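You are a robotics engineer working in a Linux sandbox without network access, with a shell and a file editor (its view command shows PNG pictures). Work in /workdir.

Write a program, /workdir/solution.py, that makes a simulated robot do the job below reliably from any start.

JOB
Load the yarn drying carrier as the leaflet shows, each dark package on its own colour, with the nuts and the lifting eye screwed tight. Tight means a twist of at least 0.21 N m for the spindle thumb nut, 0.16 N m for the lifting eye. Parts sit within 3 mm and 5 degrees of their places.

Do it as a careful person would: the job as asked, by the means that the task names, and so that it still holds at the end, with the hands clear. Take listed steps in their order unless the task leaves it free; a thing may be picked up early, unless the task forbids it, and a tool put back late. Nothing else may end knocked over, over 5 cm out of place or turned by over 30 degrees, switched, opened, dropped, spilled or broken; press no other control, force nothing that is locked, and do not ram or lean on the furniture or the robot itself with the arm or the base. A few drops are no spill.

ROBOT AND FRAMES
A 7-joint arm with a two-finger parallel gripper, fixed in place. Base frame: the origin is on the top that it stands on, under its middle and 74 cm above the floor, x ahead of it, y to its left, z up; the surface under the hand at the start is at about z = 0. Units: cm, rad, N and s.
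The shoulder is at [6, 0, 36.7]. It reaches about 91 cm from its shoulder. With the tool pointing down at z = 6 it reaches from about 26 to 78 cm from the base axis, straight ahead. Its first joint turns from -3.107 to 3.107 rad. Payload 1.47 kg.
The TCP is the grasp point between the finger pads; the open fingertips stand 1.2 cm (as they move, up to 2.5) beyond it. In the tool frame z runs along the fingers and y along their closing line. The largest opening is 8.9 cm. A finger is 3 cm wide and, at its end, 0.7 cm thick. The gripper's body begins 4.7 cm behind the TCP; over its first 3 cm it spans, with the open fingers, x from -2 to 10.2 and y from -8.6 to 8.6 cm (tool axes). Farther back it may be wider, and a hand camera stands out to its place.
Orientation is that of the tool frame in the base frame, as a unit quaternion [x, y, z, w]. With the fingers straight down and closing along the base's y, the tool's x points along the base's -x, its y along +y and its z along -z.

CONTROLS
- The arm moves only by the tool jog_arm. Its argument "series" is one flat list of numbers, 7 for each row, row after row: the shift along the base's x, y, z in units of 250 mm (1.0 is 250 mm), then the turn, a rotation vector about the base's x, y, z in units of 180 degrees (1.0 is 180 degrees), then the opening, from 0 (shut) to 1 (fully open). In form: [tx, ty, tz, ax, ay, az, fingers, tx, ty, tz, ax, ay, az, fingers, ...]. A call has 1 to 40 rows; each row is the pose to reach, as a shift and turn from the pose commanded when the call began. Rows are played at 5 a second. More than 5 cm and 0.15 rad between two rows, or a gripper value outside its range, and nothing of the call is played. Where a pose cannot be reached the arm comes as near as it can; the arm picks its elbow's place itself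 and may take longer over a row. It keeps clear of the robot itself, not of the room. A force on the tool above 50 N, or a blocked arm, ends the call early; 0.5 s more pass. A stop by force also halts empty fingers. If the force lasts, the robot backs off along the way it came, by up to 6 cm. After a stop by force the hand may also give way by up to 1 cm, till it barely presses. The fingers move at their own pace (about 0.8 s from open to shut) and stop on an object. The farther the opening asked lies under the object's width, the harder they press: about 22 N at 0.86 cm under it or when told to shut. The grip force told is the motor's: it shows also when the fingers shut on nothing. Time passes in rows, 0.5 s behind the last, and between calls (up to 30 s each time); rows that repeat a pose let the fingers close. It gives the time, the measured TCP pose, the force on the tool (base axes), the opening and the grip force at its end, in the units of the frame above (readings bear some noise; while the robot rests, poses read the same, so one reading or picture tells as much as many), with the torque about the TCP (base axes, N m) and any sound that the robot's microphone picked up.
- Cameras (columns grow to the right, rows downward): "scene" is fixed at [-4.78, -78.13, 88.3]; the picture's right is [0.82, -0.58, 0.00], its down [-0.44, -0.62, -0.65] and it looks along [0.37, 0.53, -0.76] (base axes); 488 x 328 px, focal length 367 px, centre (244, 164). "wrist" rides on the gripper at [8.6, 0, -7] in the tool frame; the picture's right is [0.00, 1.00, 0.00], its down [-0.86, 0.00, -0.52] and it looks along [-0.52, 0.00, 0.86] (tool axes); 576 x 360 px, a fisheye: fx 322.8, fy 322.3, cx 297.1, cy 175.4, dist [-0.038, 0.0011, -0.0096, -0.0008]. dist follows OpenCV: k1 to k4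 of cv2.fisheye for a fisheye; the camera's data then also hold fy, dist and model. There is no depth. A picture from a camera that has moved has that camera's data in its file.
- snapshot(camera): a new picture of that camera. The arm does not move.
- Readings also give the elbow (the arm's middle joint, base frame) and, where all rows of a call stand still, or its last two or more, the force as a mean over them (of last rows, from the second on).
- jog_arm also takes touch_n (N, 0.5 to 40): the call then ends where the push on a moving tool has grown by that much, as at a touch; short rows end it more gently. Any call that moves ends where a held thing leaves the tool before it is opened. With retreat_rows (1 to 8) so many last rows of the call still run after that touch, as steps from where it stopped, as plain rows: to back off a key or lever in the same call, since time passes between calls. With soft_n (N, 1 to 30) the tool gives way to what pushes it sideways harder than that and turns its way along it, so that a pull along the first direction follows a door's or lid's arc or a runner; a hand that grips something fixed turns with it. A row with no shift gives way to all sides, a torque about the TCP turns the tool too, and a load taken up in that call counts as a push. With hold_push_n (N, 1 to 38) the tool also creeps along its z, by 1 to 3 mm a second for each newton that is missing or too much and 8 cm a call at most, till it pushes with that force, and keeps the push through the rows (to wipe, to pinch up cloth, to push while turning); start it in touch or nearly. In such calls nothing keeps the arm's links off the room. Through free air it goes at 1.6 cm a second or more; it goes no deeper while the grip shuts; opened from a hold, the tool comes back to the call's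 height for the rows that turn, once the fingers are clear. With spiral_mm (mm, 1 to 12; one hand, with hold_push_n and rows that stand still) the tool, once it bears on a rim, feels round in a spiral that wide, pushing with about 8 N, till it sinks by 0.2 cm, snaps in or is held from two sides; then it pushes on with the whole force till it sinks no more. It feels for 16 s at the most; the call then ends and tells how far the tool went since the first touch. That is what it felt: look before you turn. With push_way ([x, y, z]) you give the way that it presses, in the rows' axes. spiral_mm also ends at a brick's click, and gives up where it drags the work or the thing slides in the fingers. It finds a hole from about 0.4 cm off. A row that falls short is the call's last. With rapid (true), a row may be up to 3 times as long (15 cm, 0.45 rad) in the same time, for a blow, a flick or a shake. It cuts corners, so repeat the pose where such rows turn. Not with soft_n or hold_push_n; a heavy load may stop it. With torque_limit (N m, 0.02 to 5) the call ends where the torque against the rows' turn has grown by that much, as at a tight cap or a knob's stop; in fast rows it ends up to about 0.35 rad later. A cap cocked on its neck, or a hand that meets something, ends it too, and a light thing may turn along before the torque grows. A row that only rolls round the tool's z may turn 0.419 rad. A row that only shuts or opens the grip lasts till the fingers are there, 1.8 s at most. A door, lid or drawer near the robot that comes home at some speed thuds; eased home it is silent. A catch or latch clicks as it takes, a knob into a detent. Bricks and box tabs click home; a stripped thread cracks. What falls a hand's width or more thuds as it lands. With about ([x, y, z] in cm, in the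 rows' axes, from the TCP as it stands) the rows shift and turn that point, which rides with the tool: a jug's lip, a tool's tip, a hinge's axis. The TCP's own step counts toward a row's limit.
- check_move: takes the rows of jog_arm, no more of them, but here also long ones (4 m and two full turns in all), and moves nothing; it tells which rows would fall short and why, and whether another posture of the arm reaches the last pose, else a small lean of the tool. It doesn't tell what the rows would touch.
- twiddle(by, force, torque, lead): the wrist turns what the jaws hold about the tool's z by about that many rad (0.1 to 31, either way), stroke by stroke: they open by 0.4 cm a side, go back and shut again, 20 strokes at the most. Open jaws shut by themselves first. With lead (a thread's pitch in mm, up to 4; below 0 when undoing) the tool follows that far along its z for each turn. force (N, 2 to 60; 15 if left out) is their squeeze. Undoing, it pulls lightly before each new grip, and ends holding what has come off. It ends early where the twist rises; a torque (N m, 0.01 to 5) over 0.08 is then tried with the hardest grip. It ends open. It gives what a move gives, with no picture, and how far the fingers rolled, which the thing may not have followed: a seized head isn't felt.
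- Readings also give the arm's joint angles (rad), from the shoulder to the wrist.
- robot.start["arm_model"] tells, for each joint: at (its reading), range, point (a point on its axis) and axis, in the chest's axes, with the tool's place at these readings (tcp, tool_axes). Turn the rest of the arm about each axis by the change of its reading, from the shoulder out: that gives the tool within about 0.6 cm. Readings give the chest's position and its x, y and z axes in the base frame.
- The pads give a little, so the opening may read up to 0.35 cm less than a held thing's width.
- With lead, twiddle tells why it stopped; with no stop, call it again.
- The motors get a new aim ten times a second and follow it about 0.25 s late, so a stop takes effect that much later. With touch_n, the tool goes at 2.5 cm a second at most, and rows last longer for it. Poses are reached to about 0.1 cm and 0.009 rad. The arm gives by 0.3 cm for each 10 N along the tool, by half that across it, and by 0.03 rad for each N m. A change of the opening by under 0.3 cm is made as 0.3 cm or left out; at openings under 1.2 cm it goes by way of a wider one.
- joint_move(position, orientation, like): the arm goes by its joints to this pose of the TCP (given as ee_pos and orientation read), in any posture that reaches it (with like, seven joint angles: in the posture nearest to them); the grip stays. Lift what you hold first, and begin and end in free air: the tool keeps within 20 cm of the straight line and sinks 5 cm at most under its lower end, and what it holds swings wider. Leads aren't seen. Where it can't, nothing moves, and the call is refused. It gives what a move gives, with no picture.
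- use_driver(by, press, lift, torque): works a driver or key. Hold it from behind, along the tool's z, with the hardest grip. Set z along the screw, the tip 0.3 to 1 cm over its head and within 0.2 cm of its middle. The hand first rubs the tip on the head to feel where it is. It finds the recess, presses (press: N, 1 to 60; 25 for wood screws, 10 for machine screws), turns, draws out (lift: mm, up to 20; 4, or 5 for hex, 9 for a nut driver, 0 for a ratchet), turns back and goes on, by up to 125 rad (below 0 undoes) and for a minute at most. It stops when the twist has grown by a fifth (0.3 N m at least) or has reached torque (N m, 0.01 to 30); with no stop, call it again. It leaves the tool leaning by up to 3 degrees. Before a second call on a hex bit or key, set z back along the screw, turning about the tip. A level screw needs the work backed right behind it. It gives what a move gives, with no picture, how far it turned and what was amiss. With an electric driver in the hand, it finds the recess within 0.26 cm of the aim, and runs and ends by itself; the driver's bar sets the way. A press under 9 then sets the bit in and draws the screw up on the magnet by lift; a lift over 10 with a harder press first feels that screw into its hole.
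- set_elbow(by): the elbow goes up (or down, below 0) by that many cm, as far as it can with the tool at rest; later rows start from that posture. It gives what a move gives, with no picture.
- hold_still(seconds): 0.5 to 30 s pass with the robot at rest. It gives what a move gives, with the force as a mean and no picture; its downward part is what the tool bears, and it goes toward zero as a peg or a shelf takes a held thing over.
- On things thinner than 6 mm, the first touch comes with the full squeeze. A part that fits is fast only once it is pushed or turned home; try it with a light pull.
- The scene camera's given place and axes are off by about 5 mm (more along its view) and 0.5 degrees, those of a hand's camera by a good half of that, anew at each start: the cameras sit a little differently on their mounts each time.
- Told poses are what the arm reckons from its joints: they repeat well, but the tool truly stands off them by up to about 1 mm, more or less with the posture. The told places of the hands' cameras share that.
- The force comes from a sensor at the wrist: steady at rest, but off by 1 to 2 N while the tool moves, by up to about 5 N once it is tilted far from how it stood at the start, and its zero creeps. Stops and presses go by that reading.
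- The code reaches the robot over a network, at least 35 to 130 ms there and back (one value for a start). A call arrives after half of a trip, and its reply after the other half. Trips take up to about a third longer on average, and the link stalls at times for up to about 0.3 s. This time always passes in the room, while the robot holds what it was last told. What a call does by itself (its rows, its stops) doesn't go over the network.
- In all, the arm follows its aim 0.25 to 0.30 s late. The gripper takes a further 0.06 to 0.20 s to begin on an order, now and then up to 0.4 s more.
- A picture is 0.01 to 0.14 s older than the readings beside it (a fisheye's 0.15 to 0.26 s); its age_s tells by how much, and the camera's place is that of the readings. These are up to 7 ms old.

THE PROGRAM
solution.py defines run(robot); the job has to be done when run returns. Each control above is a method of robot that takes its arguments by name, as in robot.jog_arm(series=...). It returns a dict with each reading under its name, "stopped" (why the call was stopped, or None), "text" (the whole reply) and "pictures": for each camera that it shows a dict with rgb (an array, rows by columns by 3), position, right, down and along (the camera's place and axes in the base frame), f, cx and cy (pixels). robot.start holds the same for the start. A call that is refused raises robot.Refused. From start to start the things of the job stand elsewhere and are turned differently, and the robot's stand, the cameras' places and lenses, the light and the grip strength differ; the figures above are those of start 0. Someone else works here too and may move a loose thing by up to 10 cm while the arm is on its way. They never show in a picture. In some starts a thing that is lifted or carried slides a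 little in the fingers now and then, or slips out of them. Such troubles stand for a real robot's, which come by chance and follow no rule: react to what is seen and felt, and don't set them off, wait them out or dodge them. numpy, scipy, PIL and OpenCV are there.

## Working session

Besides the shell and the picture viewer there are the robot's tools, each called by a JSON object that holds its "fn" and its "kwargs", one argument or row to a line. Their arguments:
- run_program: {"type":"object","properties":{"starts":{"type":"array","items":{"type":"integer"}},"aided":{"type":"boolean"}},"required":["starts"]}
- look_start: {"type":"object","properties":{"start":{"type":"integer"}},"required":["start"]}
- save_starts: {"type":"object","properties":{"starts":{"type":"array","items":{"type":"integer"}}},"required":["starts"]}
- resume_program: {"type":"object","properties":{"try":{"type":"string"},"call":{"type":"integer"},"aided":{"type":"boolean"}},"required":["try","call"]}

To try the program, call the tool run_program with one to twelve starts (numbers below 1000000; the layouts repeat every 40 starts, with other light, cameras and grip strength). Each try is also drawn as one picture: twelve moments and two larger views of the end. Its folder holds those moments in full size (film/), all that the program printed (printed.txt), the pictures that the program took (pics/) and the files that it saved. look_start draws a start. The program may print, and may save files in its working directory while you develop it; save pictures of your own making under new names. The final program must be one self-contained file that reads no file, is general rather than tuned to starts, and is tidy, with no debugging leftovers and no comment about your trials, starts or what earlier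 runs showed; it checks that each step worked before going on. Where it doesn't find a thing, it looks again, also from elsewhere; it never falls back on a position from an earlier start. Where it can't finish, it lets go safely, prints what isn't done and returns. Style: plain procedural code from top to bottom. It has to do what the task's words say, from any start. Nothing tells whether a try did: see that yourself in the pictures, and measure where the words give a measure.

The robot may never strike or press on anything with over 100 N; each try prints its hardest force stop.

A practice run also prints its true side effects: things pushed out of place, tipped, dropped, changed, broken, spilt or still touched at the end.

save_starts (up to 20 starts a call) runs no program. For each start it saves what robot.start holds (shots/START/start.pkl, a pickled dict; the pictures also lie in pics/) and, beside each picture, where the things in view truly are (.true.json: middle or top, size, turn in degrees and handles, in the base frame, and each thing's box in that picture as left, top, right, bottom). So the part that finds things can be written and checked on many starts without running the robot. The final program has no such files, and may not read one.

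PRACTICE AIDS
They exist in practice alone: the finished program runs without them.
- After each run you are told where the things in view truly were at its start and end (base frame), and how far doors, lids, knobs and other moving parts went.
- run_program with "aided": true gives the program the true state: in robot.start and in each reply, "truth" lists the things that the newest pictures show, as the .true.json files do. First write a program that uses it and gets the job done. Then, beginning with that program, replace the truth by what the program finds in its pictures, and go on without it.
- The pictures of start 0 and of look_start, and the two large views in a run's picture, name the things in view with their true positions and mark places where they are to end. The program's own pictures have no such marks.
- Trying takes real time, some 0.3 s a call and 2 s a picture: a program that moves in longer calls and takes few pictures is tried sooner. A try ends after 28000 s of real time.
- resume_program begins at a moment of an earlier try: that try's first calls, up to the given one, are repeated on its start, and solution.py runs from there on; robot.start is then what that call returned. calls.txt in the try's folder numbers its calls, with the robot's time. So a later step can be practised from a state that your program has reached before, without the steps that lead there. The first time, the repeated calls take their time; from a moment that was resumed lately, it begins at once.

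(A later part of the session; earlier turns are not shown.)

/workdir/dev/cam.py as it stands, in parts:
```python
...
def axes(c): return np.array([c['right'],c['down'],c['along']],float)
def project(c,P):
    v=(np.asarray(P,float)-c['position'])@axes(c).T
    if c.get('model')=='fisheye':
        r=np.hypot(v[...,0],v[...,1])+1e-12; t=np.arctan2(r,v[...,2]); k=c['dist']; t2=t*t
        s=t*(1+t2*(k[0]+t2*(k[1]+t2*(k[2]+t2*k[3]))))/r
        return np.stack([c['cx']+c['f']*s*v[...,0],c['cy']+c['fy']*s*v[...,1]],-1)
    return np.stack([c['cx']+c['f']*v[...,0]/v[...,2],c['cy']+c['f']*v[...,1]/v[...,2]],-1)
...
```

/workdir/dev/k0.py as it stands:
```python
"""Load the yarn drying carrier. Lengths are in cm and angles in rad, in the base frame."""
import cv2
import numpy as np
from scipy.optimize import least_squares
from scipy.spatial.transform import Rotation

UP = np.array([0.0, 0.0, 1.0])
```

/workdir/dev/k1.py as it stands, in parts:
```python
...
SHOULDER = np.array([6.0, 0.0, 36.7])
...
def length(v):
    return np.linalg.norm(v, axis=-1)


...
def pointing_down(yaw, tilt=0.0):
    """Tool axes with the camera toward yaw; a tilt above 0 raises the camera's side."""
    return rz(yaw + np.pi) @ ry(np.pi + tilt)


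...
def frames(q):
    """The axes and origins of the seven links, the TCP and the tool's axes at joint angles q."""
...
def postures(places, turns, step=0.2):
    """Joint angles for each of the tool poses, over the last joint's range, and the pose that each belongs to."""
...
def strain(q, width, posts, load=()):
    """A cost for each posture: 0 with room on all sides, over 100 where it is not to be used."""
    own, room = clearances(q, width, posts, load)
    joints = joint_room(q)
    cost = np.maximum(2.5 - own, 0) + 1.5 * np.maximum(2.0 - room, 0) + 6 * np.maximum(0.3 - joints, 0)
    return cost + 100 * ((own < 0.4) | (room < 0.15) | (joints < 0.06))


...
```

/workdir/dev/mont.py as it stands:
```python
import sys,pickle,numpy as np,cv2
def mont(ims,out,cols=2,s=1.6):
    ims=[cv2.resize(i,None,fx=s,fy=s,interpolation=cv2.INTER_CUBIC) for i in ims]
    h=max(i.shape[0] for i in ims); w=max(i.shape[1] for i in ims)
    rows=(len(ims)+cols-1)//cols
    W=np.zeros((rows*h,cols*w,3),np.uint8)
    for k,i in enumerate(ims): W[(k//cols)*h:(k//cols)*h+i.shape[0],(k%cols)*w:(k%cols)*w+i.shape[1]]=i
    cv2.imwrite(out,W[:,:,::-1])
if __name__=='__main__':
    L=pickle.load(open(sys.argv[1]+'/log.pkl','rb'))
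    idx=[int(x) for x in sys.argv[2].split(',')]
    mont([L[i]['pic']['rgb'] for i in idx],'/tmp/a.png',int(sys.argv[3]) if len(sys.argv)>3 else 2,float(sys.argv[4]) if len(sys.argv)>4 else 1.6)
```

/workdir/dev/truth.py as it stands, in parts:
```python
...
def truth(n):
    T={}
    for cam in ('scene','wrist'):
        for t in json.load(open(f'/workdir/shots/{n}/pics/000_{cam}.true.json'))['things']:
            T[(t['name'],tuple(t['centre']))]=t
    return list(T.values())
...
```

```bash
cd /workdir; cat > dev/k3.py <<'E'

# ---------------------------------------------------------------- moving

NOW = {}  # the latest readings, the opening last asked for, and the correction of the hand camera


def note(reply):
    NOW.update(place=np.array(reply["ee_pos"]), turn=Rotation.from_quat(reply["orientation"]).as_matrix(),
               q=np.array(reply["joint angles"]), width=reply["width"], force=np.array(reply["wrist_force"]))
    return reply


def rows_through(stops, width, stride):
    """Rows that lead from the present pose through the stops, each a place and the tool's axes."""
    rows, place, turn = [], NOW["place"], NOW["turn"]
    for next_place, next_turn in stops:
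        swing = Rotation.from_matrix(next_turn @ turn.T).as_rotvec()
        count = int(max(length(next_place - place) / stride, length(swing) / 0.13)) + 1
        for s in np.arange(1, count + 1) / count:
            turned = Rotation.from_rotvec(s * swing) * Rotation.from_matrix(turn @ NOW["turn"].T)
            rows += [*(place + s * (next_place - place) - NOW["place"]) / 25, *turned.as_rotvec() / np.pi, width / 8.9]
        place, turn = next_place, next_turn
    return [float(x) for x in rows]


def in_reach(robot, stops):
    return "fall short" not in robot.check_move(series=rows_through(stops, NOW["opening"], 4.0))["text"]


def jog(robot, stops, width=None, stride=4.0, **options):
    """Move through the stops; tells whether the last one was reached without a stop."""
    NOW["opening"] = NOW["opening"] if width is None else min(width, 8.9)
    reply = note(robot.jog_arm(series=rows_through(stops, NOW["opening"], stride), **options))
    return not reply["stopped"] and length(NOW["place"] - stops[-1][0]) < 0.5


def set_fingers(robot, width):
    NOW["opening"] = min(width, 8.9)
    note(robot.jog_arm(series=[0.0] * 6 + [float(NOW["opening"] / 8.9)]))


def line_costs(starts, goals, posts, load):
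    """The worst cost on straight joint-space lines; a tool that sinks or swings wide is ruled out too."""
    s = np.linspace(0, 1, 17)[1:-1, None, None]
    q = starts + s * (goals - starts)
    a, b, tcp = frames(starts)[2], frames(goals)[2], frames(q)[2]
    astray = (tcp[..., 2] < np.minimum(a[:, 2], b[:, 2]) - 4) | (length(tcp - a - s * (b - a)) > 19)
    return (strain(q.reshape(-1, 7), NOW["width"], posts, load).reshape(astray.shape) + 100 * astray).max(0)


def swing_to(robot, q):
    _, _, place, turn = frames(q)
    try:
        reply = note(robot.joint_move(position=place.tolist(), like=q.tolist(),
                                      orientation=Rotation.from_matrix(turn).as_quat().tolist()))
    except robot.Refused:
        return False
    return not reply["stopped"] and length(NOW["place"] - place) < 1.0


def travel(robot, goal, posts, load=()):
    """Go by the joints to a posture at travelling height, straight or by way of a posture in between."""
    if line_costs(NOW["q"][None], goal[None], posts, load)[0] < 100 and swing_to(robot, goal):
        return True
    spread = np.random.default_rng(0).normal(size=(150, 7)) * [0.5, 0.35, 0.5, 0.4, 0.5, 0.4, 0.5]
    vias = (NOW["q"] + goal) / 2 + [0, 0, 0, -0.3, 0, 0, 0] + spread
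    low = min(NOW["place"][2], frames(goal)[2][2])
    vias = vias[(strain(vias, NOW["width"], posts, load) < 1) & (frames(vias)[2][:, 2] > low)]
    if not len(vias):
        return False
    here, there = np.tile(NOW["q"], (len(vias), 1)), np.tile(goal, (len(vias), 1))
    cost = line_costs(here, vias, posts, load) + line_costs(vias, there, posts, load)
    cost += abs(vias - here).max(1) + abs(vias - there).max(1)
    return any(swing_to(robot, vias[i]) and swing_to(robot, goal) for i in np.argsort(cost)[:3] if cost[i] < 100)


def view_from(robot, spot, yaw, posts):
    """Bring the hand camera to a spot, looking straight down."""
    turns = pointing_down(yaw + np.array([0, 0.3, -0.3, 0.8, -0.8]), 0.545)
    q, index = postures(spot - turns @ [8.6, 0, -7], turns, 0.1)
    if not len(q):
        return False
    cost = strain(q, NOW["width"], posts) + 0.5 * index + 0.2 * abs(q - NOW["q"]).max(1) + 0.5 * abs(q[:, 2])
    return any(travel(robot, q[i], posts) for i in np.argsort(cost)[:12:4] if cost[i] < 100)
E
cat > dev/e1.py <<'E'
import pickle,time
def run(robot):
    note(robot.start); NOW['opening']=8.9; L=[]
    posts=np.array([[500,0,1,1.]])
    print(jog(robot,[(np.array([*NOW['place'][:2],max(40,NOW['place'][2])]),NOW['turn'])]),NOW['q'])
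    for az,side in [(-80,1),(-35,1),(10,1),(55,1),(75,-1),(32,-1),(-12,-1),(-57,-1)]:
        a=np.radians(az)
        ok=view_from(robot,SHOULDER*[1,1,0]+[44*np.cos(a),44*np.sin(a),47],a-1.2*side,posts)
        r=note(robot.hold_still(seconds=0.5)); s=robot.snapshot(camera='wrist')
        print(ok,r['t'],NOW['q'].round(1))
        L.append(dict(pic=s['pictures']['wrist'],p=NOW['place'],R=NOW['turn'],truth=s.get('truth'),w=NOW['width']))
    pickle.dump(L,open('log.pkl','wb'))
E
cat dev/k0.py dev/k1.py dev/k3.py dev/e1.py > solution.py
```

```text
(no output)
```

{"fn": "run_program", "kwargs": {
  "starts": [0,7,9,12,15,23],
  "aided": true
}}

```text
start 0: the program ran to its end; ended at 35 s after 27 calls; force stops 0; side effects: none; picture: runs/013_start0/film.png
truly, at the start (base frame, cm): drying carrier middle [26.8, -17.5, 9.2], turned -91.0 degrees; red yarn package middle [40.6, 11.7, 3.5], turned -114.0 degrees; pink yarn package middle [20.6, 22.6, 3.4], turned -96.0 degrees; package spacer middle [38.9, -62.6, 0.6], turned 130.0 degrees; top plate middle [30.0, -34.8, 1.1], turned -90.0 degrees; green yarn package middle [19.3, 10.8, 3.4], turned 83.0 degrees; yellow yarn package middle [27.9, 13.8, 3.4], turned 13.0 degrees; package spacer middle [39.5, -43.0, 1.1], turned -90.0 degrees; top plate middle [26.1, -41.8, 1.1], turned 0.0 degrees; blue yarn package middle [30.0, 21.6, 3.4], turned -96.0 degrees; white yarn package middle [39.5, 20.7, 3.4], turned -96.0 degrees; package spacer middle [39.5, -51.2, 1.1], turned -90.0 degrees; top plate middle [33.0, -52.6, 1.1], turned -1.0 degrees; spindle thumb nut middle [22.2, -32.8, 1.4], turned 139.0 degrees; spindle thumb nut middle [20.5, -43.0, 1.4], turned -90.0 degrees;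 spindle thumb nut middle [22.2, -48.8, 1.4], turned -30.0 degrees
truly, at the end (base frame, cm): drying carrier middle [26.8, -17.5, 9.2], turned -91.0 degrees; red yarn package middle [40.6, 11.7, 3.5], turned -114.0 degrees; pink yarn package middle [20.6, 22.6, 3.4], turned -96.0 degrees; package spacer middle [38.9, -62.6, 0.6], turned 130.0 degrees; top plate middle [30.0, -34.8, 1.1], turned -90.0 degrees; green yarn package middle [19.3, 10.8, 3.4], turned 83.0 degrees; yellow yarn package middle [27.9, 13.8, 3.4], turned 13.0 degrees; package spacer middle [39.5, -43.0, 1.1], turned -90.0 degrees; top plate middle [26.1, -41.8, 1.1], turned 0.0 degrees; blue yarn package middle [30.0, 21.6, 3.4], turned -96.0 degrees; white yarn package middle [39.5, 20.7, 3.4], turned -96.0 degrees; package spacer middle [39.5, -51.2, 1.1], turned -90.0 degrees; top plate middle [33.0, -52.6, 1.1], turned -1.0 degrees; spindle thumb nut middle [22.2, -32.8, 1.4], turned 139.0 degrees; spindle thumb nut middle [20.5, -43.0, 1.4], turned -90.0 degrees; spindle thumb nut middle [22.2, -48.8, 1.4], turned -30.0 degrees
True [ 1.377 -0.714 -1.07   2.042 -0.614  1.506 -2.665]
True 7.2 [-1.   0.3  0.1  1.7  2.6 -1.3 -1.3]
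True 10.8 [-0.3  0.3  0.1  1.7  2.5 -1.3 -1.3]
True 14.3 [ 0.5  0.3  0.1  1.7  2.5 -1.3 -1.3]
True 17.8 [ 1.3  0.3  0.1  1.7  2.5 -1.3 -1.3]
True 24.9 [ 0.9 -0.2  0.   2.2  0.6  1.2 -1.8]
True 28.4 [ 0.2 -0.2  0.   2.2  0.6  1.2 -1.8]
True 31.2 [-0.6 -0.2  0.1  2.2  0.6  1.2 -1.8]
True 34.6 [-1.3 -0.2 -0.   2.2  0.6  1.2 -1.8]

start 7: the program ran to its end; ended at 34 s after 27 calls; force stops 0; side effects: none; picture: runs/013_start7/film.png
truly, at the start (base frame, cm): drying carrier middle [26.7, 23.6, 9.2], turned -85.0 degrees; red yarn package middle [49.0, 52.9, 2.9], turned 86.0 degrees; pink yarn package middle [21.3, 51.7, 3.4], turned -41.0 degrees; package spacer middle [39.5, 5.2, 1.1], turned -90.0 degrees; top plate middle [30.0, 5.2, 1.1], turned -90.0 degrees; green yarn package middle [20.5, 43.1, 3.4], turned -90.0 degrees; yellow yarn package middle [30.0, 43.0, 3.4], turned -90.0 degrees; package spacer middle [37.5, -23.4, 0.6], turned -34.0 degrees; top plate middle [34.5, -2.8, 1.1], turned -53.0 degrees; blue yarn package middle [30.0, 59.0, 3.4], turned -90.0 degrees; white yarn package middle [41.5, 61.8, 3.7], turned 17.0 degrees; package spacer middle [39.5, -11.2, 1.1], turned -90.0 degrees; top plate middle [25.7, -20.3, 0.6], turned 117.0 degrees; spindle thumb nut middle [20.5, 5.2, 1.4], turned -90.0 degrees; spindle thumb nut middle [22.6, -1.1, 1.4], turned -100.0 degrees; spindle thumb nut middle [32.5, -12.1, 1.4], turned -175.0 degrees
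truly, at the end (base frame, cm): drying carrier middle [26.7, 23.6, 9.2], turned -85.0 degrees; red yarn package middle [49.0, 52.9, 2.9], turned 86.0 degrees; pink yarn package middle [21.3, 51.7, 3.4], turned -41.0 degrees; package spacer middle [39.5, 5.2, 1.1], turned -90.0 degrees; top plate middle [30.0, 5.2, 1.1], turned -90.0 degrees; green yarn package middle [20.5, 43.1, 3.4], turned -90.0 degrees; yellow yarn package middle [30.0, 43.0, 3.4], turned -90.0 degrees; package spacer middle [37.5, -23.4, 0.6], turned -34.0 degrees; top plate middle [34.5, -2.8, 1.1], turned -53.0 degrees; blue yarn package middle [30.0, 59.0, 3.4], turned -90.0 degrees; white yarn package middle [41.5, 61.8, 3.7], turned 17.0 degrees; package spacer middle [39.5, -11.2, 1.1], turned -90.0 degrees; top plate middle [25.7, -20.3, 0.6], turned 117.0 degrees; spindle thumb nut middle [20.5, 5.2, 1.4], turned -90.0 degrees; spindle thumb nut middle [22.6, -1.1, 1.4], turned -100.0 degrees; spindle thumb nut middle [32.5, -12.1, 1.4], turned -175.0 degrees
True [ 1.354 -0.105  0.115  1.946  0.012  1.3   -1.676]
True 7.7 [-1.6 -0.2  0.5  2.2 -0.5  1.1  1.7]
True 11.2 [-0.2 -0.2 -0.   2.2 -0.6  1.2  1.8]
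True 14.8 [ 0.5 -0.2  0.   2.2 -0.6  1.2  1.8]
True 17.6 [ 1.4 -0.2 -0.1  2.2 -0.6  1.2  1.8]
True 25.1 [ 0.9  0.3 -0.1  1.7 -2.5 -1.3  1.3]
True 28.0 [ 0.2  0.3 -0.1  1.7 -2.5 -1.3  1.3]
True 30.9 [-0.5  0.3 -0.1  1.7 -2.5 -1.3  1.3]
True 33.7 [-1.3  0.3 -0.1  1.7 -2.5 -1.3  1.3]

start 9: the program ran to its end; ended at 29 s after 26 calls; force stops 0; side effects: none; picture: runs/013_start9/film.png
truly, at the start (base frame, cm): drying carrier middle [25.5, -7.1, 9.2], turned -88.0 degrees; red yarn package middle [41.7, 16.6, 3.5], turned 31.0 degrees; pink yarn package middle [23.0, 25.7, 3.4], turned -88.0 degrees; package spacer middle [34.9, -54.2, 0.6], turned 32.0 degrees; top plate middle [30.0, -24.8, 1.1], turned -90.0 degrees; green yarn package middle [20.6, 13.1, 3.4], turned -90.0 degrees; yellow yarn package middle [33.1, 11.2, 3.4], turned -106.0 degrees; package spacer middle [39.5, -33.0, 1.1], turned -90.0 degrees; top plate middle [30.0, -33.0, 1.1], turned -90.0 degrees; blue yarn package middle [30.0, 29.0, 3.4], turned -90.0 degrees; white yarn package middle [36.9, 25.1, 3.7], turned 44.0 degrees; package spacer middle [39.5, -41.2, 1.1], turned -90.0 degrees; top plate middle [24.4, -55.1, 0.6], turned -77.0 degrees; spindle thumb nut middle [23.3, -26.5, 1.4], turned -143.0 degrees; spindle thumb nut middle [20.5, -33.0, 1.4], turned -90.0 degrees; spindle thumb nut middle [22.5, -41.8, 1.4], turned 60.0 degrees
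truly, at the end (base frame, cm): drying carrier middle [25.5, -7.1, 9.2], turned -88.0 degrees; red yarn package middle [41.7, 16.6, 3.5], turned 31.0 degrees; pink yarn package middle [23.0, 25.7, 3.4], turned -88.0 degrees; package spacer middle [34.9, -54.2, 0.6], turned 32.0 degrees; top plate middle [30.0, -24.8, 1.1], turned -90.0 degrees; green yarn package middle [20.6, 13.1, 3.4], turned -90.0 degrees; yellow yarn package middle [33.1, 11.2, 3.4], turned -106.0 degrees; package spacer middle [39.5, -33.0, 1.1], turned -90.0 degrees; top plate middle [30.0, -33.0, 1.1], turned -90.0 degrees; blue yarn package middle [30.0, 29.0, 3.4], turned -90.0 degrees; white yarn package middle [36.9, 25.1, 3.7], turned 44.0 degrees; package spacer middle [39.5, -41.2, 1.1], turned -90.0 degrees; top plate middle [24.4, -55.1, 0.6], turned -77.0 degrees; spindle thumb nut middle [23.3, -26.5, 1.4], turned -143.0 degrees; spindle thumb nut middle [20.5, -33.0, 1.4], turned -90.0 degrees; spindle thumb nut middle [22.5, -41.8, 1.4], turned 60.0 degrees
True [-0.909 -0.483  0.241  2.274  0.113  1.339  2.419]
True 3.8 [-1.  -0.2 -0.   2.2 -0.6  1.2  1.8]
True 7.3 [-0.3 -0.2 -0.   2.2 -0.6  1.2  1.8]
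True 10.0 [ 0.5 -0.2  0.   2.2 -0.6  1.2  1.8]
True 12.8 [ 1.3 -0.2 -0.   2.2 -0.6  1.2  1.8]
True 19.7 [ 1.   0.3 -0.1  1.7 -2.5 -1.3  1.3]
True 22.6 [ 0.2  0.3 -0.   1.7 -2.6 -1.3  1.3]
True 25.4 [-0.5  0.3 -0.1  1.7 -2.5 -1.3  1.3]
True 28.9 [-1.3  0.3 -0.1  1.7 -2.5 -1.3  1.3]

start 12: the program ran to its end; ended at 32 s after 26 calls; force stops 0; side effects: none; picture: runs/013_start12/film.png
truly, at the start (base frame, cm): drying carrier middle [30.5, -5.1, 9.2], turned -136.0 degrees; red yarn package middle [57.0, 4.0, 3.4], turned -27.0 degrees; pink yarn package middle [46.8, 20.1, 3.4], turned -5.0 degrees; package spacer middle [28.1, -27.8, 1.1], turned -135.0 degrees; top plate middle [21.4, -21.1, 1.1], turned -135.0 degrees; green yarn package middle [39.8, 12.9, 3.4], turned -134.0 degrees; yellow yarn package middle [50.3, 9.2, 3.4], turned -149.0 degrees; package spacer middle [18.7, -36.1, 1.1], turned 159.0 degrees; top plate middle [15.6, -26.9, 1.1], turned -135.0 degrees; blue yarn package middle [57.7, 17.7, 3.4], turned -134.0 degrees; white yarn package middle [51.3, 27.8, 3.6], turned 145.0 degrees; package spacer middle [9.3, -46.4, 0.6], turned 139.0 degrees; top plate middle [9.8, -32.7, 1.1], turned -135.0 degrees; spindle thumb nut middle [14.6, -14.3, 1.4], turned -135.0 degrees; spindle thumb nut middle [11.5, -18.8, 1.4], turned -8.0 degrees; spindle thumb nut middle [3.1, -25.9, 1.4], turned -135.0 degrees
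truly, at the end (base frame, cm): drying carrier middle [30.5, -5.1, 9.2], turned -136.0 degrees; red yarn package middle [57.0, 4.0, 3.4], turned -27.0 degrees; pink yarn package middle [46.8, 20.1, 3.4], turned -5.0 degrees; package spacer middle [28.1, -27.8, 1.1], turned -135.0 degrees; top plate middle [21.4, -21.1, 1.1], turned -135.0 degrees; green yarn package middle [39.8, 12.9, 3.4], turned -134.0 degrees; yellow yarn package middle [50.3, 9.2, 3.4], turned -149.0 degrees; package spacer middle [18.7, -36.1, 1.1], turned 159.0 degrees; top plate middle [15.6, -26.9, 1.1], turned -135.0 degrees; blue yarn package middle [57.7, 17.7, 3.4], turned -134.0 degrees; white yarn package middle [51.3, 27.8, 3.6], turned 145.0 degrees; package spacer middle [9.3, -46.4, 0.6], turned 139.0 degrees; top plate middle [9.8, -32.7, 1.1], turned -135.0 degrees; spindle thumb nut middle [14.6, -14.3, 1.4], turned -135.0 degrees; spindle thumb nut middle [11.5, -18.8, 1.4], turned -8.0 degrees; spindle thumb nut middle [3.1, -25.9, 1.4], turned -135.0 degrees
True [-0.997 -0.466  0.059  2.274  0.028  1.332  2.192]
True 4.0 [-1.  -0.2 -0.   2.2 -0.6  1.2  1.8]
True 7.9 [-0.3 -0.2 -0.   2.2 -0.6  1.2  1.8]
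True 11.2 [ 0.5 -0.2  0.   2.2 -0.6  1.2  1.8]
True 15.2 [ 1.3 -0.2 -0.   2.2 -0.6  1.2  1.8]
True 21.9 [ 1.   0.3 -0.1  1.7 -2.5 -1.3  1.3]
True 25.0 [ 0.2  0.3 -0.   1.7 -2.6 -1.3  1.3]
True 28.2 [-0.5  0.3 -0.1  1.7 -2.5 -1.3  1.3]
True 31.3 [-1.3  0.3 -0.1  1.7 -2.5 -1.3  1.3]

start 15: the program ran to its end; ended at 32 s after 27 calls; force stops 0; side effects: none; picture: runs/013_start15/film.png
truly, at the start (base frame, cm): drying carrier middle [47.9, 13.9, 9.2], turned -125.0 degrees; red yarn package middle [72.2, 17.4, 3.4], turned -138.0 degrees; pink yarn package middle [71.5, 42.2, 3.4], turned -138.0 degrees; package spacer middle [45.8, -10.1, 1.1], turned -135.0 degrees; top plate middle [39.0, -3.4, 1.1], turned -135.0 degrees; green yarn package middle [59.5, 31.5, 3.4], turned -138.0 degrees; yellow yarn package middle [65.8, 24.5, 3.4], turned -138.0 degrees; package spacer middle [40.0, -15.9, 1.1], turned -135.0 degrees; top plate middle [33.2, -9.2, 1.1], turned -135.0 degrees; blue yarn package middle [72.9, 30.8, 3.4], turned -147.0 degrees; white yarn package middle [84.1, 28.0, 3.4], turned -138.0 degrees; package spacer middle [34.2, -21.7, 1.1], turned -135.0 degrees; top plate middle [13.5, -21.5, 0.6], turned -164.0 degrees; spindle thumb nut middle [35.8, 3.0, 1.4], turned 81.0 degrees; spindle thumb nut middle [29.8, -2.4, 1.4], turned 127.0 degrees; spindle thumb nut middle [23.6, -8.5, 1.4], turned -153.0 degrees
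truly, at the end (base frame, cm): drying carrier middle [47.9, 13.9, 9.2], turned -125.0 degrees; red yarn package middle [72.2, 17.4, 3.4], turned -138.0 degrees; pink yarn package middle [71.5, 42.2, 3.4], turned -138.0 degrees; package spacer middle [45.8, -10.1, 1.1], turned -135.0 degrees; top plate middle [39.0, -3.4, 1.1], turned -135.0 degrees; green yarn package middle [59.5, 31.5, 3.4], turned -138.0 degrees; yellow yarn package middle [65.8, 24.5, 3.4], turned -138.0 degrees; package spacer middle [40.0, -15.9, 1.1], turned -135.0 degrees; top plate middle [33.2, -9.2, 1.1], turned -135.0 degrees; blue yarn package middle [72.9, 30.8, 3.4], turned -147.0 degrees; white yarn package middle [84.1, 28.0, 3.4], turned -138.0 degrees; package spacer middle [34.2, -21.7, 1.1], turned -135.0 degrees; top plate middle [13.5, -21.5, 0.6], turned -164.0 degrees; spindle thumb nut middle [35.8, 3.0, 1.4], turned 81.0 degrees; spindle thumb nut middle [29.8, -2.4, 1.4], turned 127.0 degrees; spindle thumb nut middle [23.6, -8.5, 1.4], turned -153.0 degrees
True [ 0.766 -0.501  0.044  2.302  0.023  1.339 -2.344]
True 6.9 [-1.   0.3  0.   1.7  2.6 -1.3 -1.3]
True 9.6 [-0.3  0.3  0.1  1.7  2.5 -1.3 -1.3]
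True 13.2 [ 0.5  0.3  0.1  1.7  2.5 -1.3 -1.3]
True 16.8 [ 1.3  0.3  0.1  1.7  2.5 -1.3 -1.3]
True 23.2 [ 0.9 -0.2  0.   2.2  0.6  1.2 -1.8]
True 25.9 [ 0.2 -0.2  0.   2.2  0.6  1.2 -1.8]
True 29.5 [-0.6 -0.2  0.   2.2  0.6  1.2 -1.8]
True 32.2 [-1.3 -0.2 -0.   2.2  0.6  1.2 -1.8]

start 23: the program ran to its end; ended at 35 s after 27 calls; force stops 0; side effects: none; picture: runs/013_start23/film.png
truly, at the start (base frame, cm): drying carrier middle [26.0, 8.3, 9.2], turned -94.0 degrees; red yarn package middle [38.9, 30.0, 3.4], turned -86.0 degrees; pink yarn package middle [18.9, 44.7, 3.4], turned -86.0 degrees; package spacer middle [39.5, -9.8, 1.1], turned -90.0 degrees; top plate middle [30.0, -9.8, 1.1], turned -90.0 degrees; green yarn package middle [20.0, 28.7, 3.4], turned -86.0 degrees; yellow yarn package middle [29.4, 29.3, 3.4], turned -86.0 degrees; package spacer middle [39.5, -18.0, 1.1], turned -90.0 degrees; top plate middle [32.4, -21.6, 1.1], turned -163.0 degrees; blue yarn package middle [28.4, 45.3, 3.4], turned -86.0 degrees; white yarn package middle [37.9, 45.9, 3.4], turned -86.0 degrees; package spacer middle [37.6, -38.7, 0.6], turned -147.0 degrees; top plate middle [25.2, -33.8, 0.6], turned -3.0 degrees; spindle thumb nut middle [25.3, -3.6, 1.8], turned -7.0 degrees; spindle thumb nut middle [20.5, -18.0, 1.4], turned -90.0 degrees; spindle thumb nut middle [21.6, -23.7, 1.4], turned -156.0 degrees
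truly, at the end (base frame, cm): drying carrier middle [26.0, 8.3, 9.2], turned -94.0 degrees; red yarn package middle [38.9, 30.0, 3.4], turned -86.0 degrees; pink yarn package middle [18.9, 44.7, 3.4], turned -86.0 degrees; package spacer middle [39.5, -9.8, 1.1], turned -90.0 degrees; top plate middle [30.0, -9.8, 1.1], turned -90.0 degrees; green yarn package middle [20.0, 28.7, 3.4], turned -86.0 degrees; yellow yarn package middle [29.4, 29.3, 3.4], turned -86.0 degrees; package spacer middle [39.5, -18.0, 1.1], turned -90.0 degrees; top plate middle [32.4, -21.6, 1.1], turned -163.0 degrees; blue yarn package middle [28.4, 45.3, 3.4], turned -86.0 degrees; white yarn package middle [37.9, 45.9, 3.4], turned -86.0 degrees; package spacer middle [37.6, -38.7, 0.6], turned -147.0 degrees; top plate middle [25.2, -33.8, 0.6], turned -3.0 degrees; spindle thumb nut middle [25.3, -3.6, 1.8], turned -7.0 degrees; spindle thumb nut middle [20.5, -18.0, 1.4], turned -90.0 degrees; spindle thumb nut middle [21.6, -23.7, 1.4], turned -156.0 degrees
True [ 0.894 -0.375  0.122  2.203  0.045  1.307 -2.149]
True 7.4 [-1.   0.3  0.1  1.7  2.5 -1.3 -1.3]
True 10.6 [-0.3  0.3  0.1  1.7  2.5 -1.3 -1.3]
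True 13.9 [ 0.5  0.3  0.1  1.7  2.5 -1.3 -1.3]
True 17.8 [ 1.3  0.3  0.1  1.7  2.5 -1.3 -1.3]
True 24.6 [ 1.  -0.2 -0.   2.2  0.6  1.2 -1.8]
True 27.7 [ 0.2 -0.2  0.   2.2  0.6  1.2 -1.8]
True 31.5 [-0.6 -0.2  0.   2.2  0.6  1.2 -1.8]
True 35.2 [-1.3 -0.2 -0.   2.2  0.6  1.2 -1.8]
```

```bash
cd /workdir; ls -d runs/013*; ls -l --time-style=full-iso runs/013*/log.pkl | cut -c30-; python3 dev/mont.py runs/013_start9 0,1,2,3,4,5,6,7 3 1.1
```

```text
runs/013_start0
runs/013_start12
runs/013_start15
runs/013_start23
runs/013_start7
runs/013_start9
408 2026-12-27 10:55:16.870496532 +0000 runs/013_start0/log.pkl
408 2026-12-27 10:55:50.262495032 +0000 runs/013_start12/log.pkl
408 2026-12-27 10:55:11.310496781 +0000 runs/013_start15/log.pkl
384 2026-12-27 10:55:16.326496556 +0000 runs/013_start23/log.pkl
408 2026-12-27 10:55:54.294660445 +0000 runs/013_start7/log.pkl
408 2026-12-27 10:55:42.866495364 +0000 runs/013_start9/log.pkl
```

View /tmp/a.png

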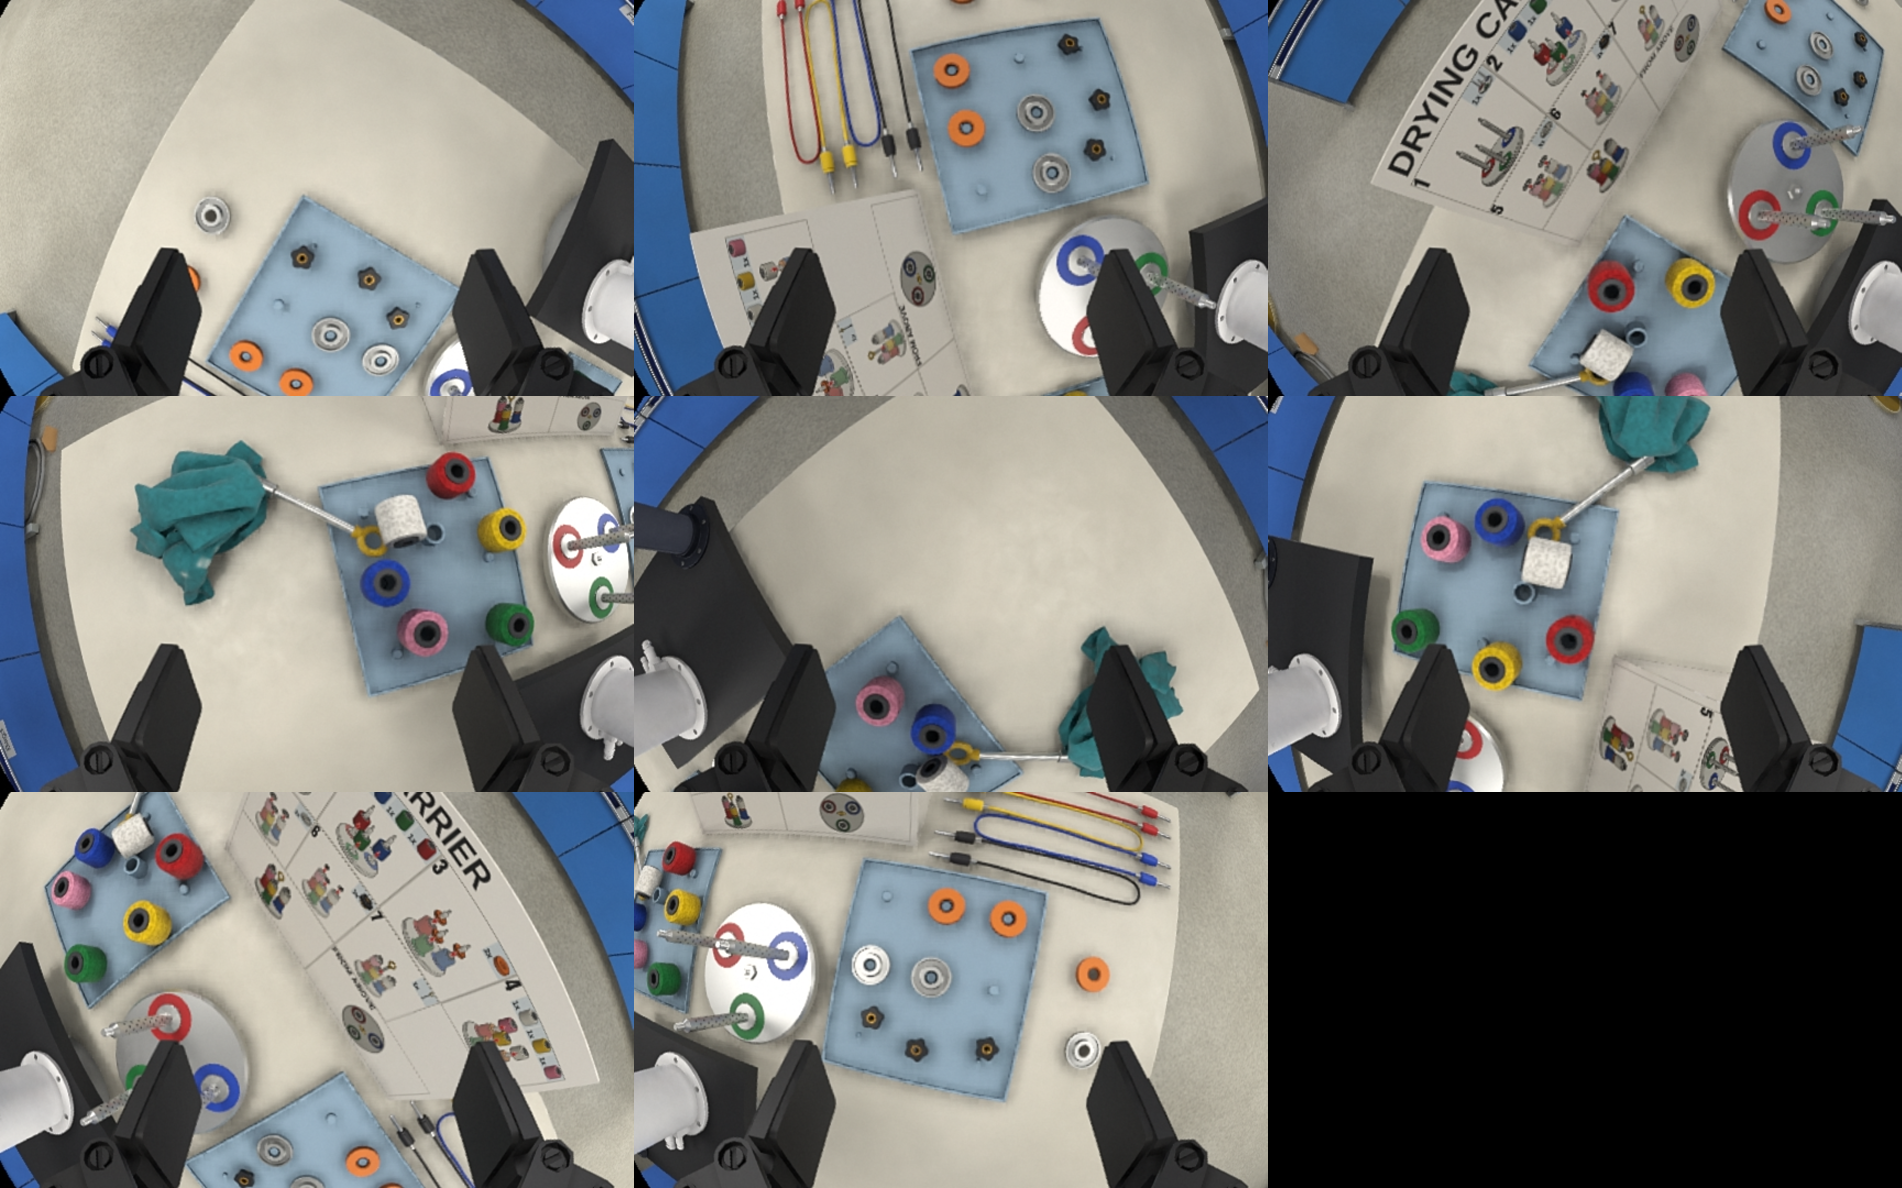

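```bash
cd /workdir; cat > /tmp/c.py <<'E'
import sys; sys.path.insert(0,'/workdir/dev')
from cam import *; from truth import *
np.set_printoptions(precision=2,suppress=True,linewidth=200)
ang=np.arange(24)*np.pi/12
for n in (0,7,9,12,15,23):
    L=pickle.load(open(f'/workdir/runs/013_start{n}/log.pkl','rb')); T=truth(n)
    px=np.concatenate([l['pic']['rgb'][::4,::4].reshape(-1,3) for l in L]).astype(float)
    s=(px.max(1)-px.min(1))/px.max(1).clip(1); b=px.mean(1)
    sel=(s<.25)&(b>np.percentile(b,55)); w=np.median(px[sel],0)
    print(n,'white',w,'finger',[int(l['pic']['rgb'][300:310,130:140].mean()) for l in L], {k:v for k,v in L[0]['pic'].items() if k in('f','cx','cy','fy')})
    out={}
    for t in T:
        if 'carrier' in t['name'] or t['tilt']>5: continue
        r={'y':2.2,'s':1.7,'p':2.0,'n':0.52}['y' if 'yarn' in t['name'] else 's' if 'spacer' in t['name'] else 'p' if 'plate' in t['name'] else 'n']
        l=min(L,key=lambda l:np.linalg.norm(project(l['pic'],t['centre'])-[297,130]))
        P=np.array([*t['centre'][:2],t['foot_top_z'][1]])+r*np.stack([np.cos(ang),np.sin(ang),0*ang],1)
        uv=project(l['pic'],P).round().astype(int); c=np.median(l['pic']['rgb'][uv[:,1].clip(0,359),uv[:,0].clip(0,575)],0)/w
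        h=cv2.cvtColor(c[None,None].astype(np.float32),cv2.COLOR_RGB2HSV)[0,0]; out[t['name'][:9]]='%d/%.2f/%.2f'%tuple(h)
    print('   ',dict(sorted(out.items())))
ws=[]
for n in LAY:
    s=pickle.load(open(f'/workdir/shots/{n}/start.pkl','rb')); px=s['pictures']['wrist']['rgb'].reshape(-1,3).astype(float)
    s=(px.max(1)-px.min(1))/px.max(1).clip(1); b=px.mean(1); ws.append(np.median(px[(s<.25)&(b>np.percentile(b,55))],0))
ws=np.array(ws); print(ws.min(0),ws.max(0),(ws/ws[:,1:2]).min(0),(ws/ws[:,1:2]).max(0))
E
python3 /tmp/c.py; python3 - <<'E'
import sys; sys.path.insert(0,'/workdir/dev')
from cam import *; from mont import mont
L=pickle.load(open('/workdir/runs/006_start33/log.pkl','rb')); print(len(L),[l['p'].round(0).tolist() for l in L])
E
```

```text
0 white [176. 171. 155.] finger [28, 41, 41, 48, 31, 36, 37, 52] {'f': 322.8, 'cx': 297.1, 'cy': 175.4, 'fy': 322.3}
    {'blue yarn': '227/0.75/0.84', 'green yar': '136/0.57/0.53', 'package s': '25/0.69/1.17', 'pink yarn': '331/0.34/0.84', 'red yarn ': '357/0.75/0.70', 'spindle t': '35/0.42/0.52', 'top plate': '216/0.08/0.94', 'white yar': '210/0.02/1.09', 'yellow ya': '49/0.80/1.04'}
7 white [189. 188. 181.] finger [33, 36, 44, 51, 27, 40, 41, 52] {'f': 322.8, 'cx': 297.1, 'cy': 175.4, 'fy': 322.3}
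    {'blue yarn': '227/0.76/0.90', 'green yar': '138/0.66/0.59', 'package s': '25/0.72/1.17', 'pink yarn': '331/0.33/1.12', 'red yarn ': '357/0.70/0.88', 'spindle t': '34/0.44/0.49', 'top plate': '219/0.04/0.97', 'yellow ya': '50/0.77/1.10'}
9 white [196. 190. 178.] finger [34, 33, 34, 43, 35, 37, 43, 44] {'f': 322.8, 'cx': 297.1, 'cy': 175.4, 'fy': 322.3}
    {'blue yarn': '226/0.76/0.78', 'green yar': '140/0.63/0.49', 'package s': '25/0.71/1.17', 'pink yarn': '329/0.34/0.87', 'red yarn ': '357/0.71/0.81', 'spindle t': '35/0.39/0.59', 'top plate': '213/0.05/0.88', 'yellow ya': '49/0.78/1.08'}
12 white [176. 178. 169.] finger [35, 36, 47, 35, 30, 30, 38, 40] {'f': 322.8, 'cx': 297.1, 'cy': 175.4, 'fy': 322.3}
    {'blue yarn': '226/0.75/0.88', 'green yar': '139/0.56/0.57', 'package s': '24/0.70/1.20', 'pink yarn': '321/0.26/0.89', 'red yarn ': '356/0.69/0.83', 'spindle t': '182/0.11/0.25', 'top plate': '213/0.08/0.76', 'white yar': '208/0.02/0.94', 'yellow ya': '49/0.73/1.05'}
15 white [180. 178. 170.] finger [27, 31, 38, 32, 15, 20, 32, 29] {'f': 322.8, 'cx': 297.1, 'cy': 175.4, 'fy': 322.3}
    {'blue yarn': '135/0.56/0.40', 'green yar': '136/0.54/0.54', 'package s': '29/0.65/1.00', 'pink yarn': '60/0.03/1.04', 'red yarn ': '353/0.43/0.71', 'spindle t': '220/0.10/0.24', 'top plate': '200/0.07/0.25', 'white yar': '74/0.03/0.86', 'yellow ya': '55/0.70/0.88'}
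23 white [147. 145. 139.] finger [17, 28, 26, 35, 24, 24, 30, 27] {'f': 322.8, 'cx': 297.1, 'cy': 175.4, 'fy': 322.3}
    {'blue yarn': '227/0.76/0.92', 'green yar': '140/0.62/0.50', 'package s': '25/0.73/1.24', 'pink yarn': '332/0.30/1.06', 'red yarn ': '358/0.78/0.78', 'spindle t': '37/0.41/0.51', 'top plate': '212/0.04/0.71', 'white yar': '165/0.01/1.24', 'yellow ya': '49/0.79/1.07'}
[151. 149. 141.] [214. 211. 200.] [0.98 1.   0.9 ] [1.08 1.   0.99]
29 [[32.0, 15.0, 32.0], [29.0, 51.0, 11.0], [29.0, 51.0, 6.0], [29.0, 51.0, 30.0], [40.0, 18.0, 24.0], [40.0, 18.0, 24.0], [40.0, 18.0, 14.0], [40.0, 18.0, 30.0], [40.0, -5.0, 8.0], [40.0, -5.0, 3.0], [40.0, -5.0, 30.0], [40.0, 18.0, 21.0], [40.0, 18.0, 21.0], [40.0, 18.0, 14.0], [40.0, 18.0, 30.0], [39.0, 51.0, 11.0], [39.0, 51.0, 6.0], [39.0, 51.0, 30.0], [40.0, 18.0, 24.0], [40.0, 18.0, 24.0], [40.0, 18.0, 16.0], [40.0, 18.0, 30.0], [36.0, -12.0, 8.0], [36.0, -12.0, 3.0], [36.0, -12.0, 30.0], [40.0, 18.0, 21.0], [40.0, 18.0, 21.0], [40.0, 18.0, 18.0], [40.0, 18.0, 30.0]]
```

```bash
cd /workdir; cat > /tmp/c.py <<'E'
import sys; sys.path.insert(0,'/workdir/dev')
from cam import *; from truth import *; from mont import mont
L=pickle.load(open(f'/workdir/runs/013_start15/log.pkl','rb')); T=truth(15); ims=[]
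for l in [L[i] for i in (1,2,5,6)]:
    im=l['pic']['rgb'].copy(); print(l['R'].T@(l['pic']['position']-l['p']),l['pic']['age_s'])
    for t in T: cv2.circle(im,tuple(int(x) for x in project(l['pic'],[*t['centre'][:2],t['foot_top_z'][1]])),2,(255,0,255),-1)
    ims.append(im)
L=pickle.load(open('/workdir/runs/006_start33/log.pkl','rb'))
ims+=[L[i]['pic']['rgb'] for i in (3,7,10,14,17,21,24,28)]
mont(ims,'/tmp/a.png',3,1.1)
E
python3 /tmp/c.py
```

```text
[ 8.70630228  0.03869979 -6.9426294 ] 0.206
[ 8.67549512  0.08092221 -6.95618688] 0.181
[ 8.52622647 -0.06933752 -7.01653436] 0.192
[ 8.55059445e+00  1.14676191e-03 -7.02605389e+00] 0.197
```

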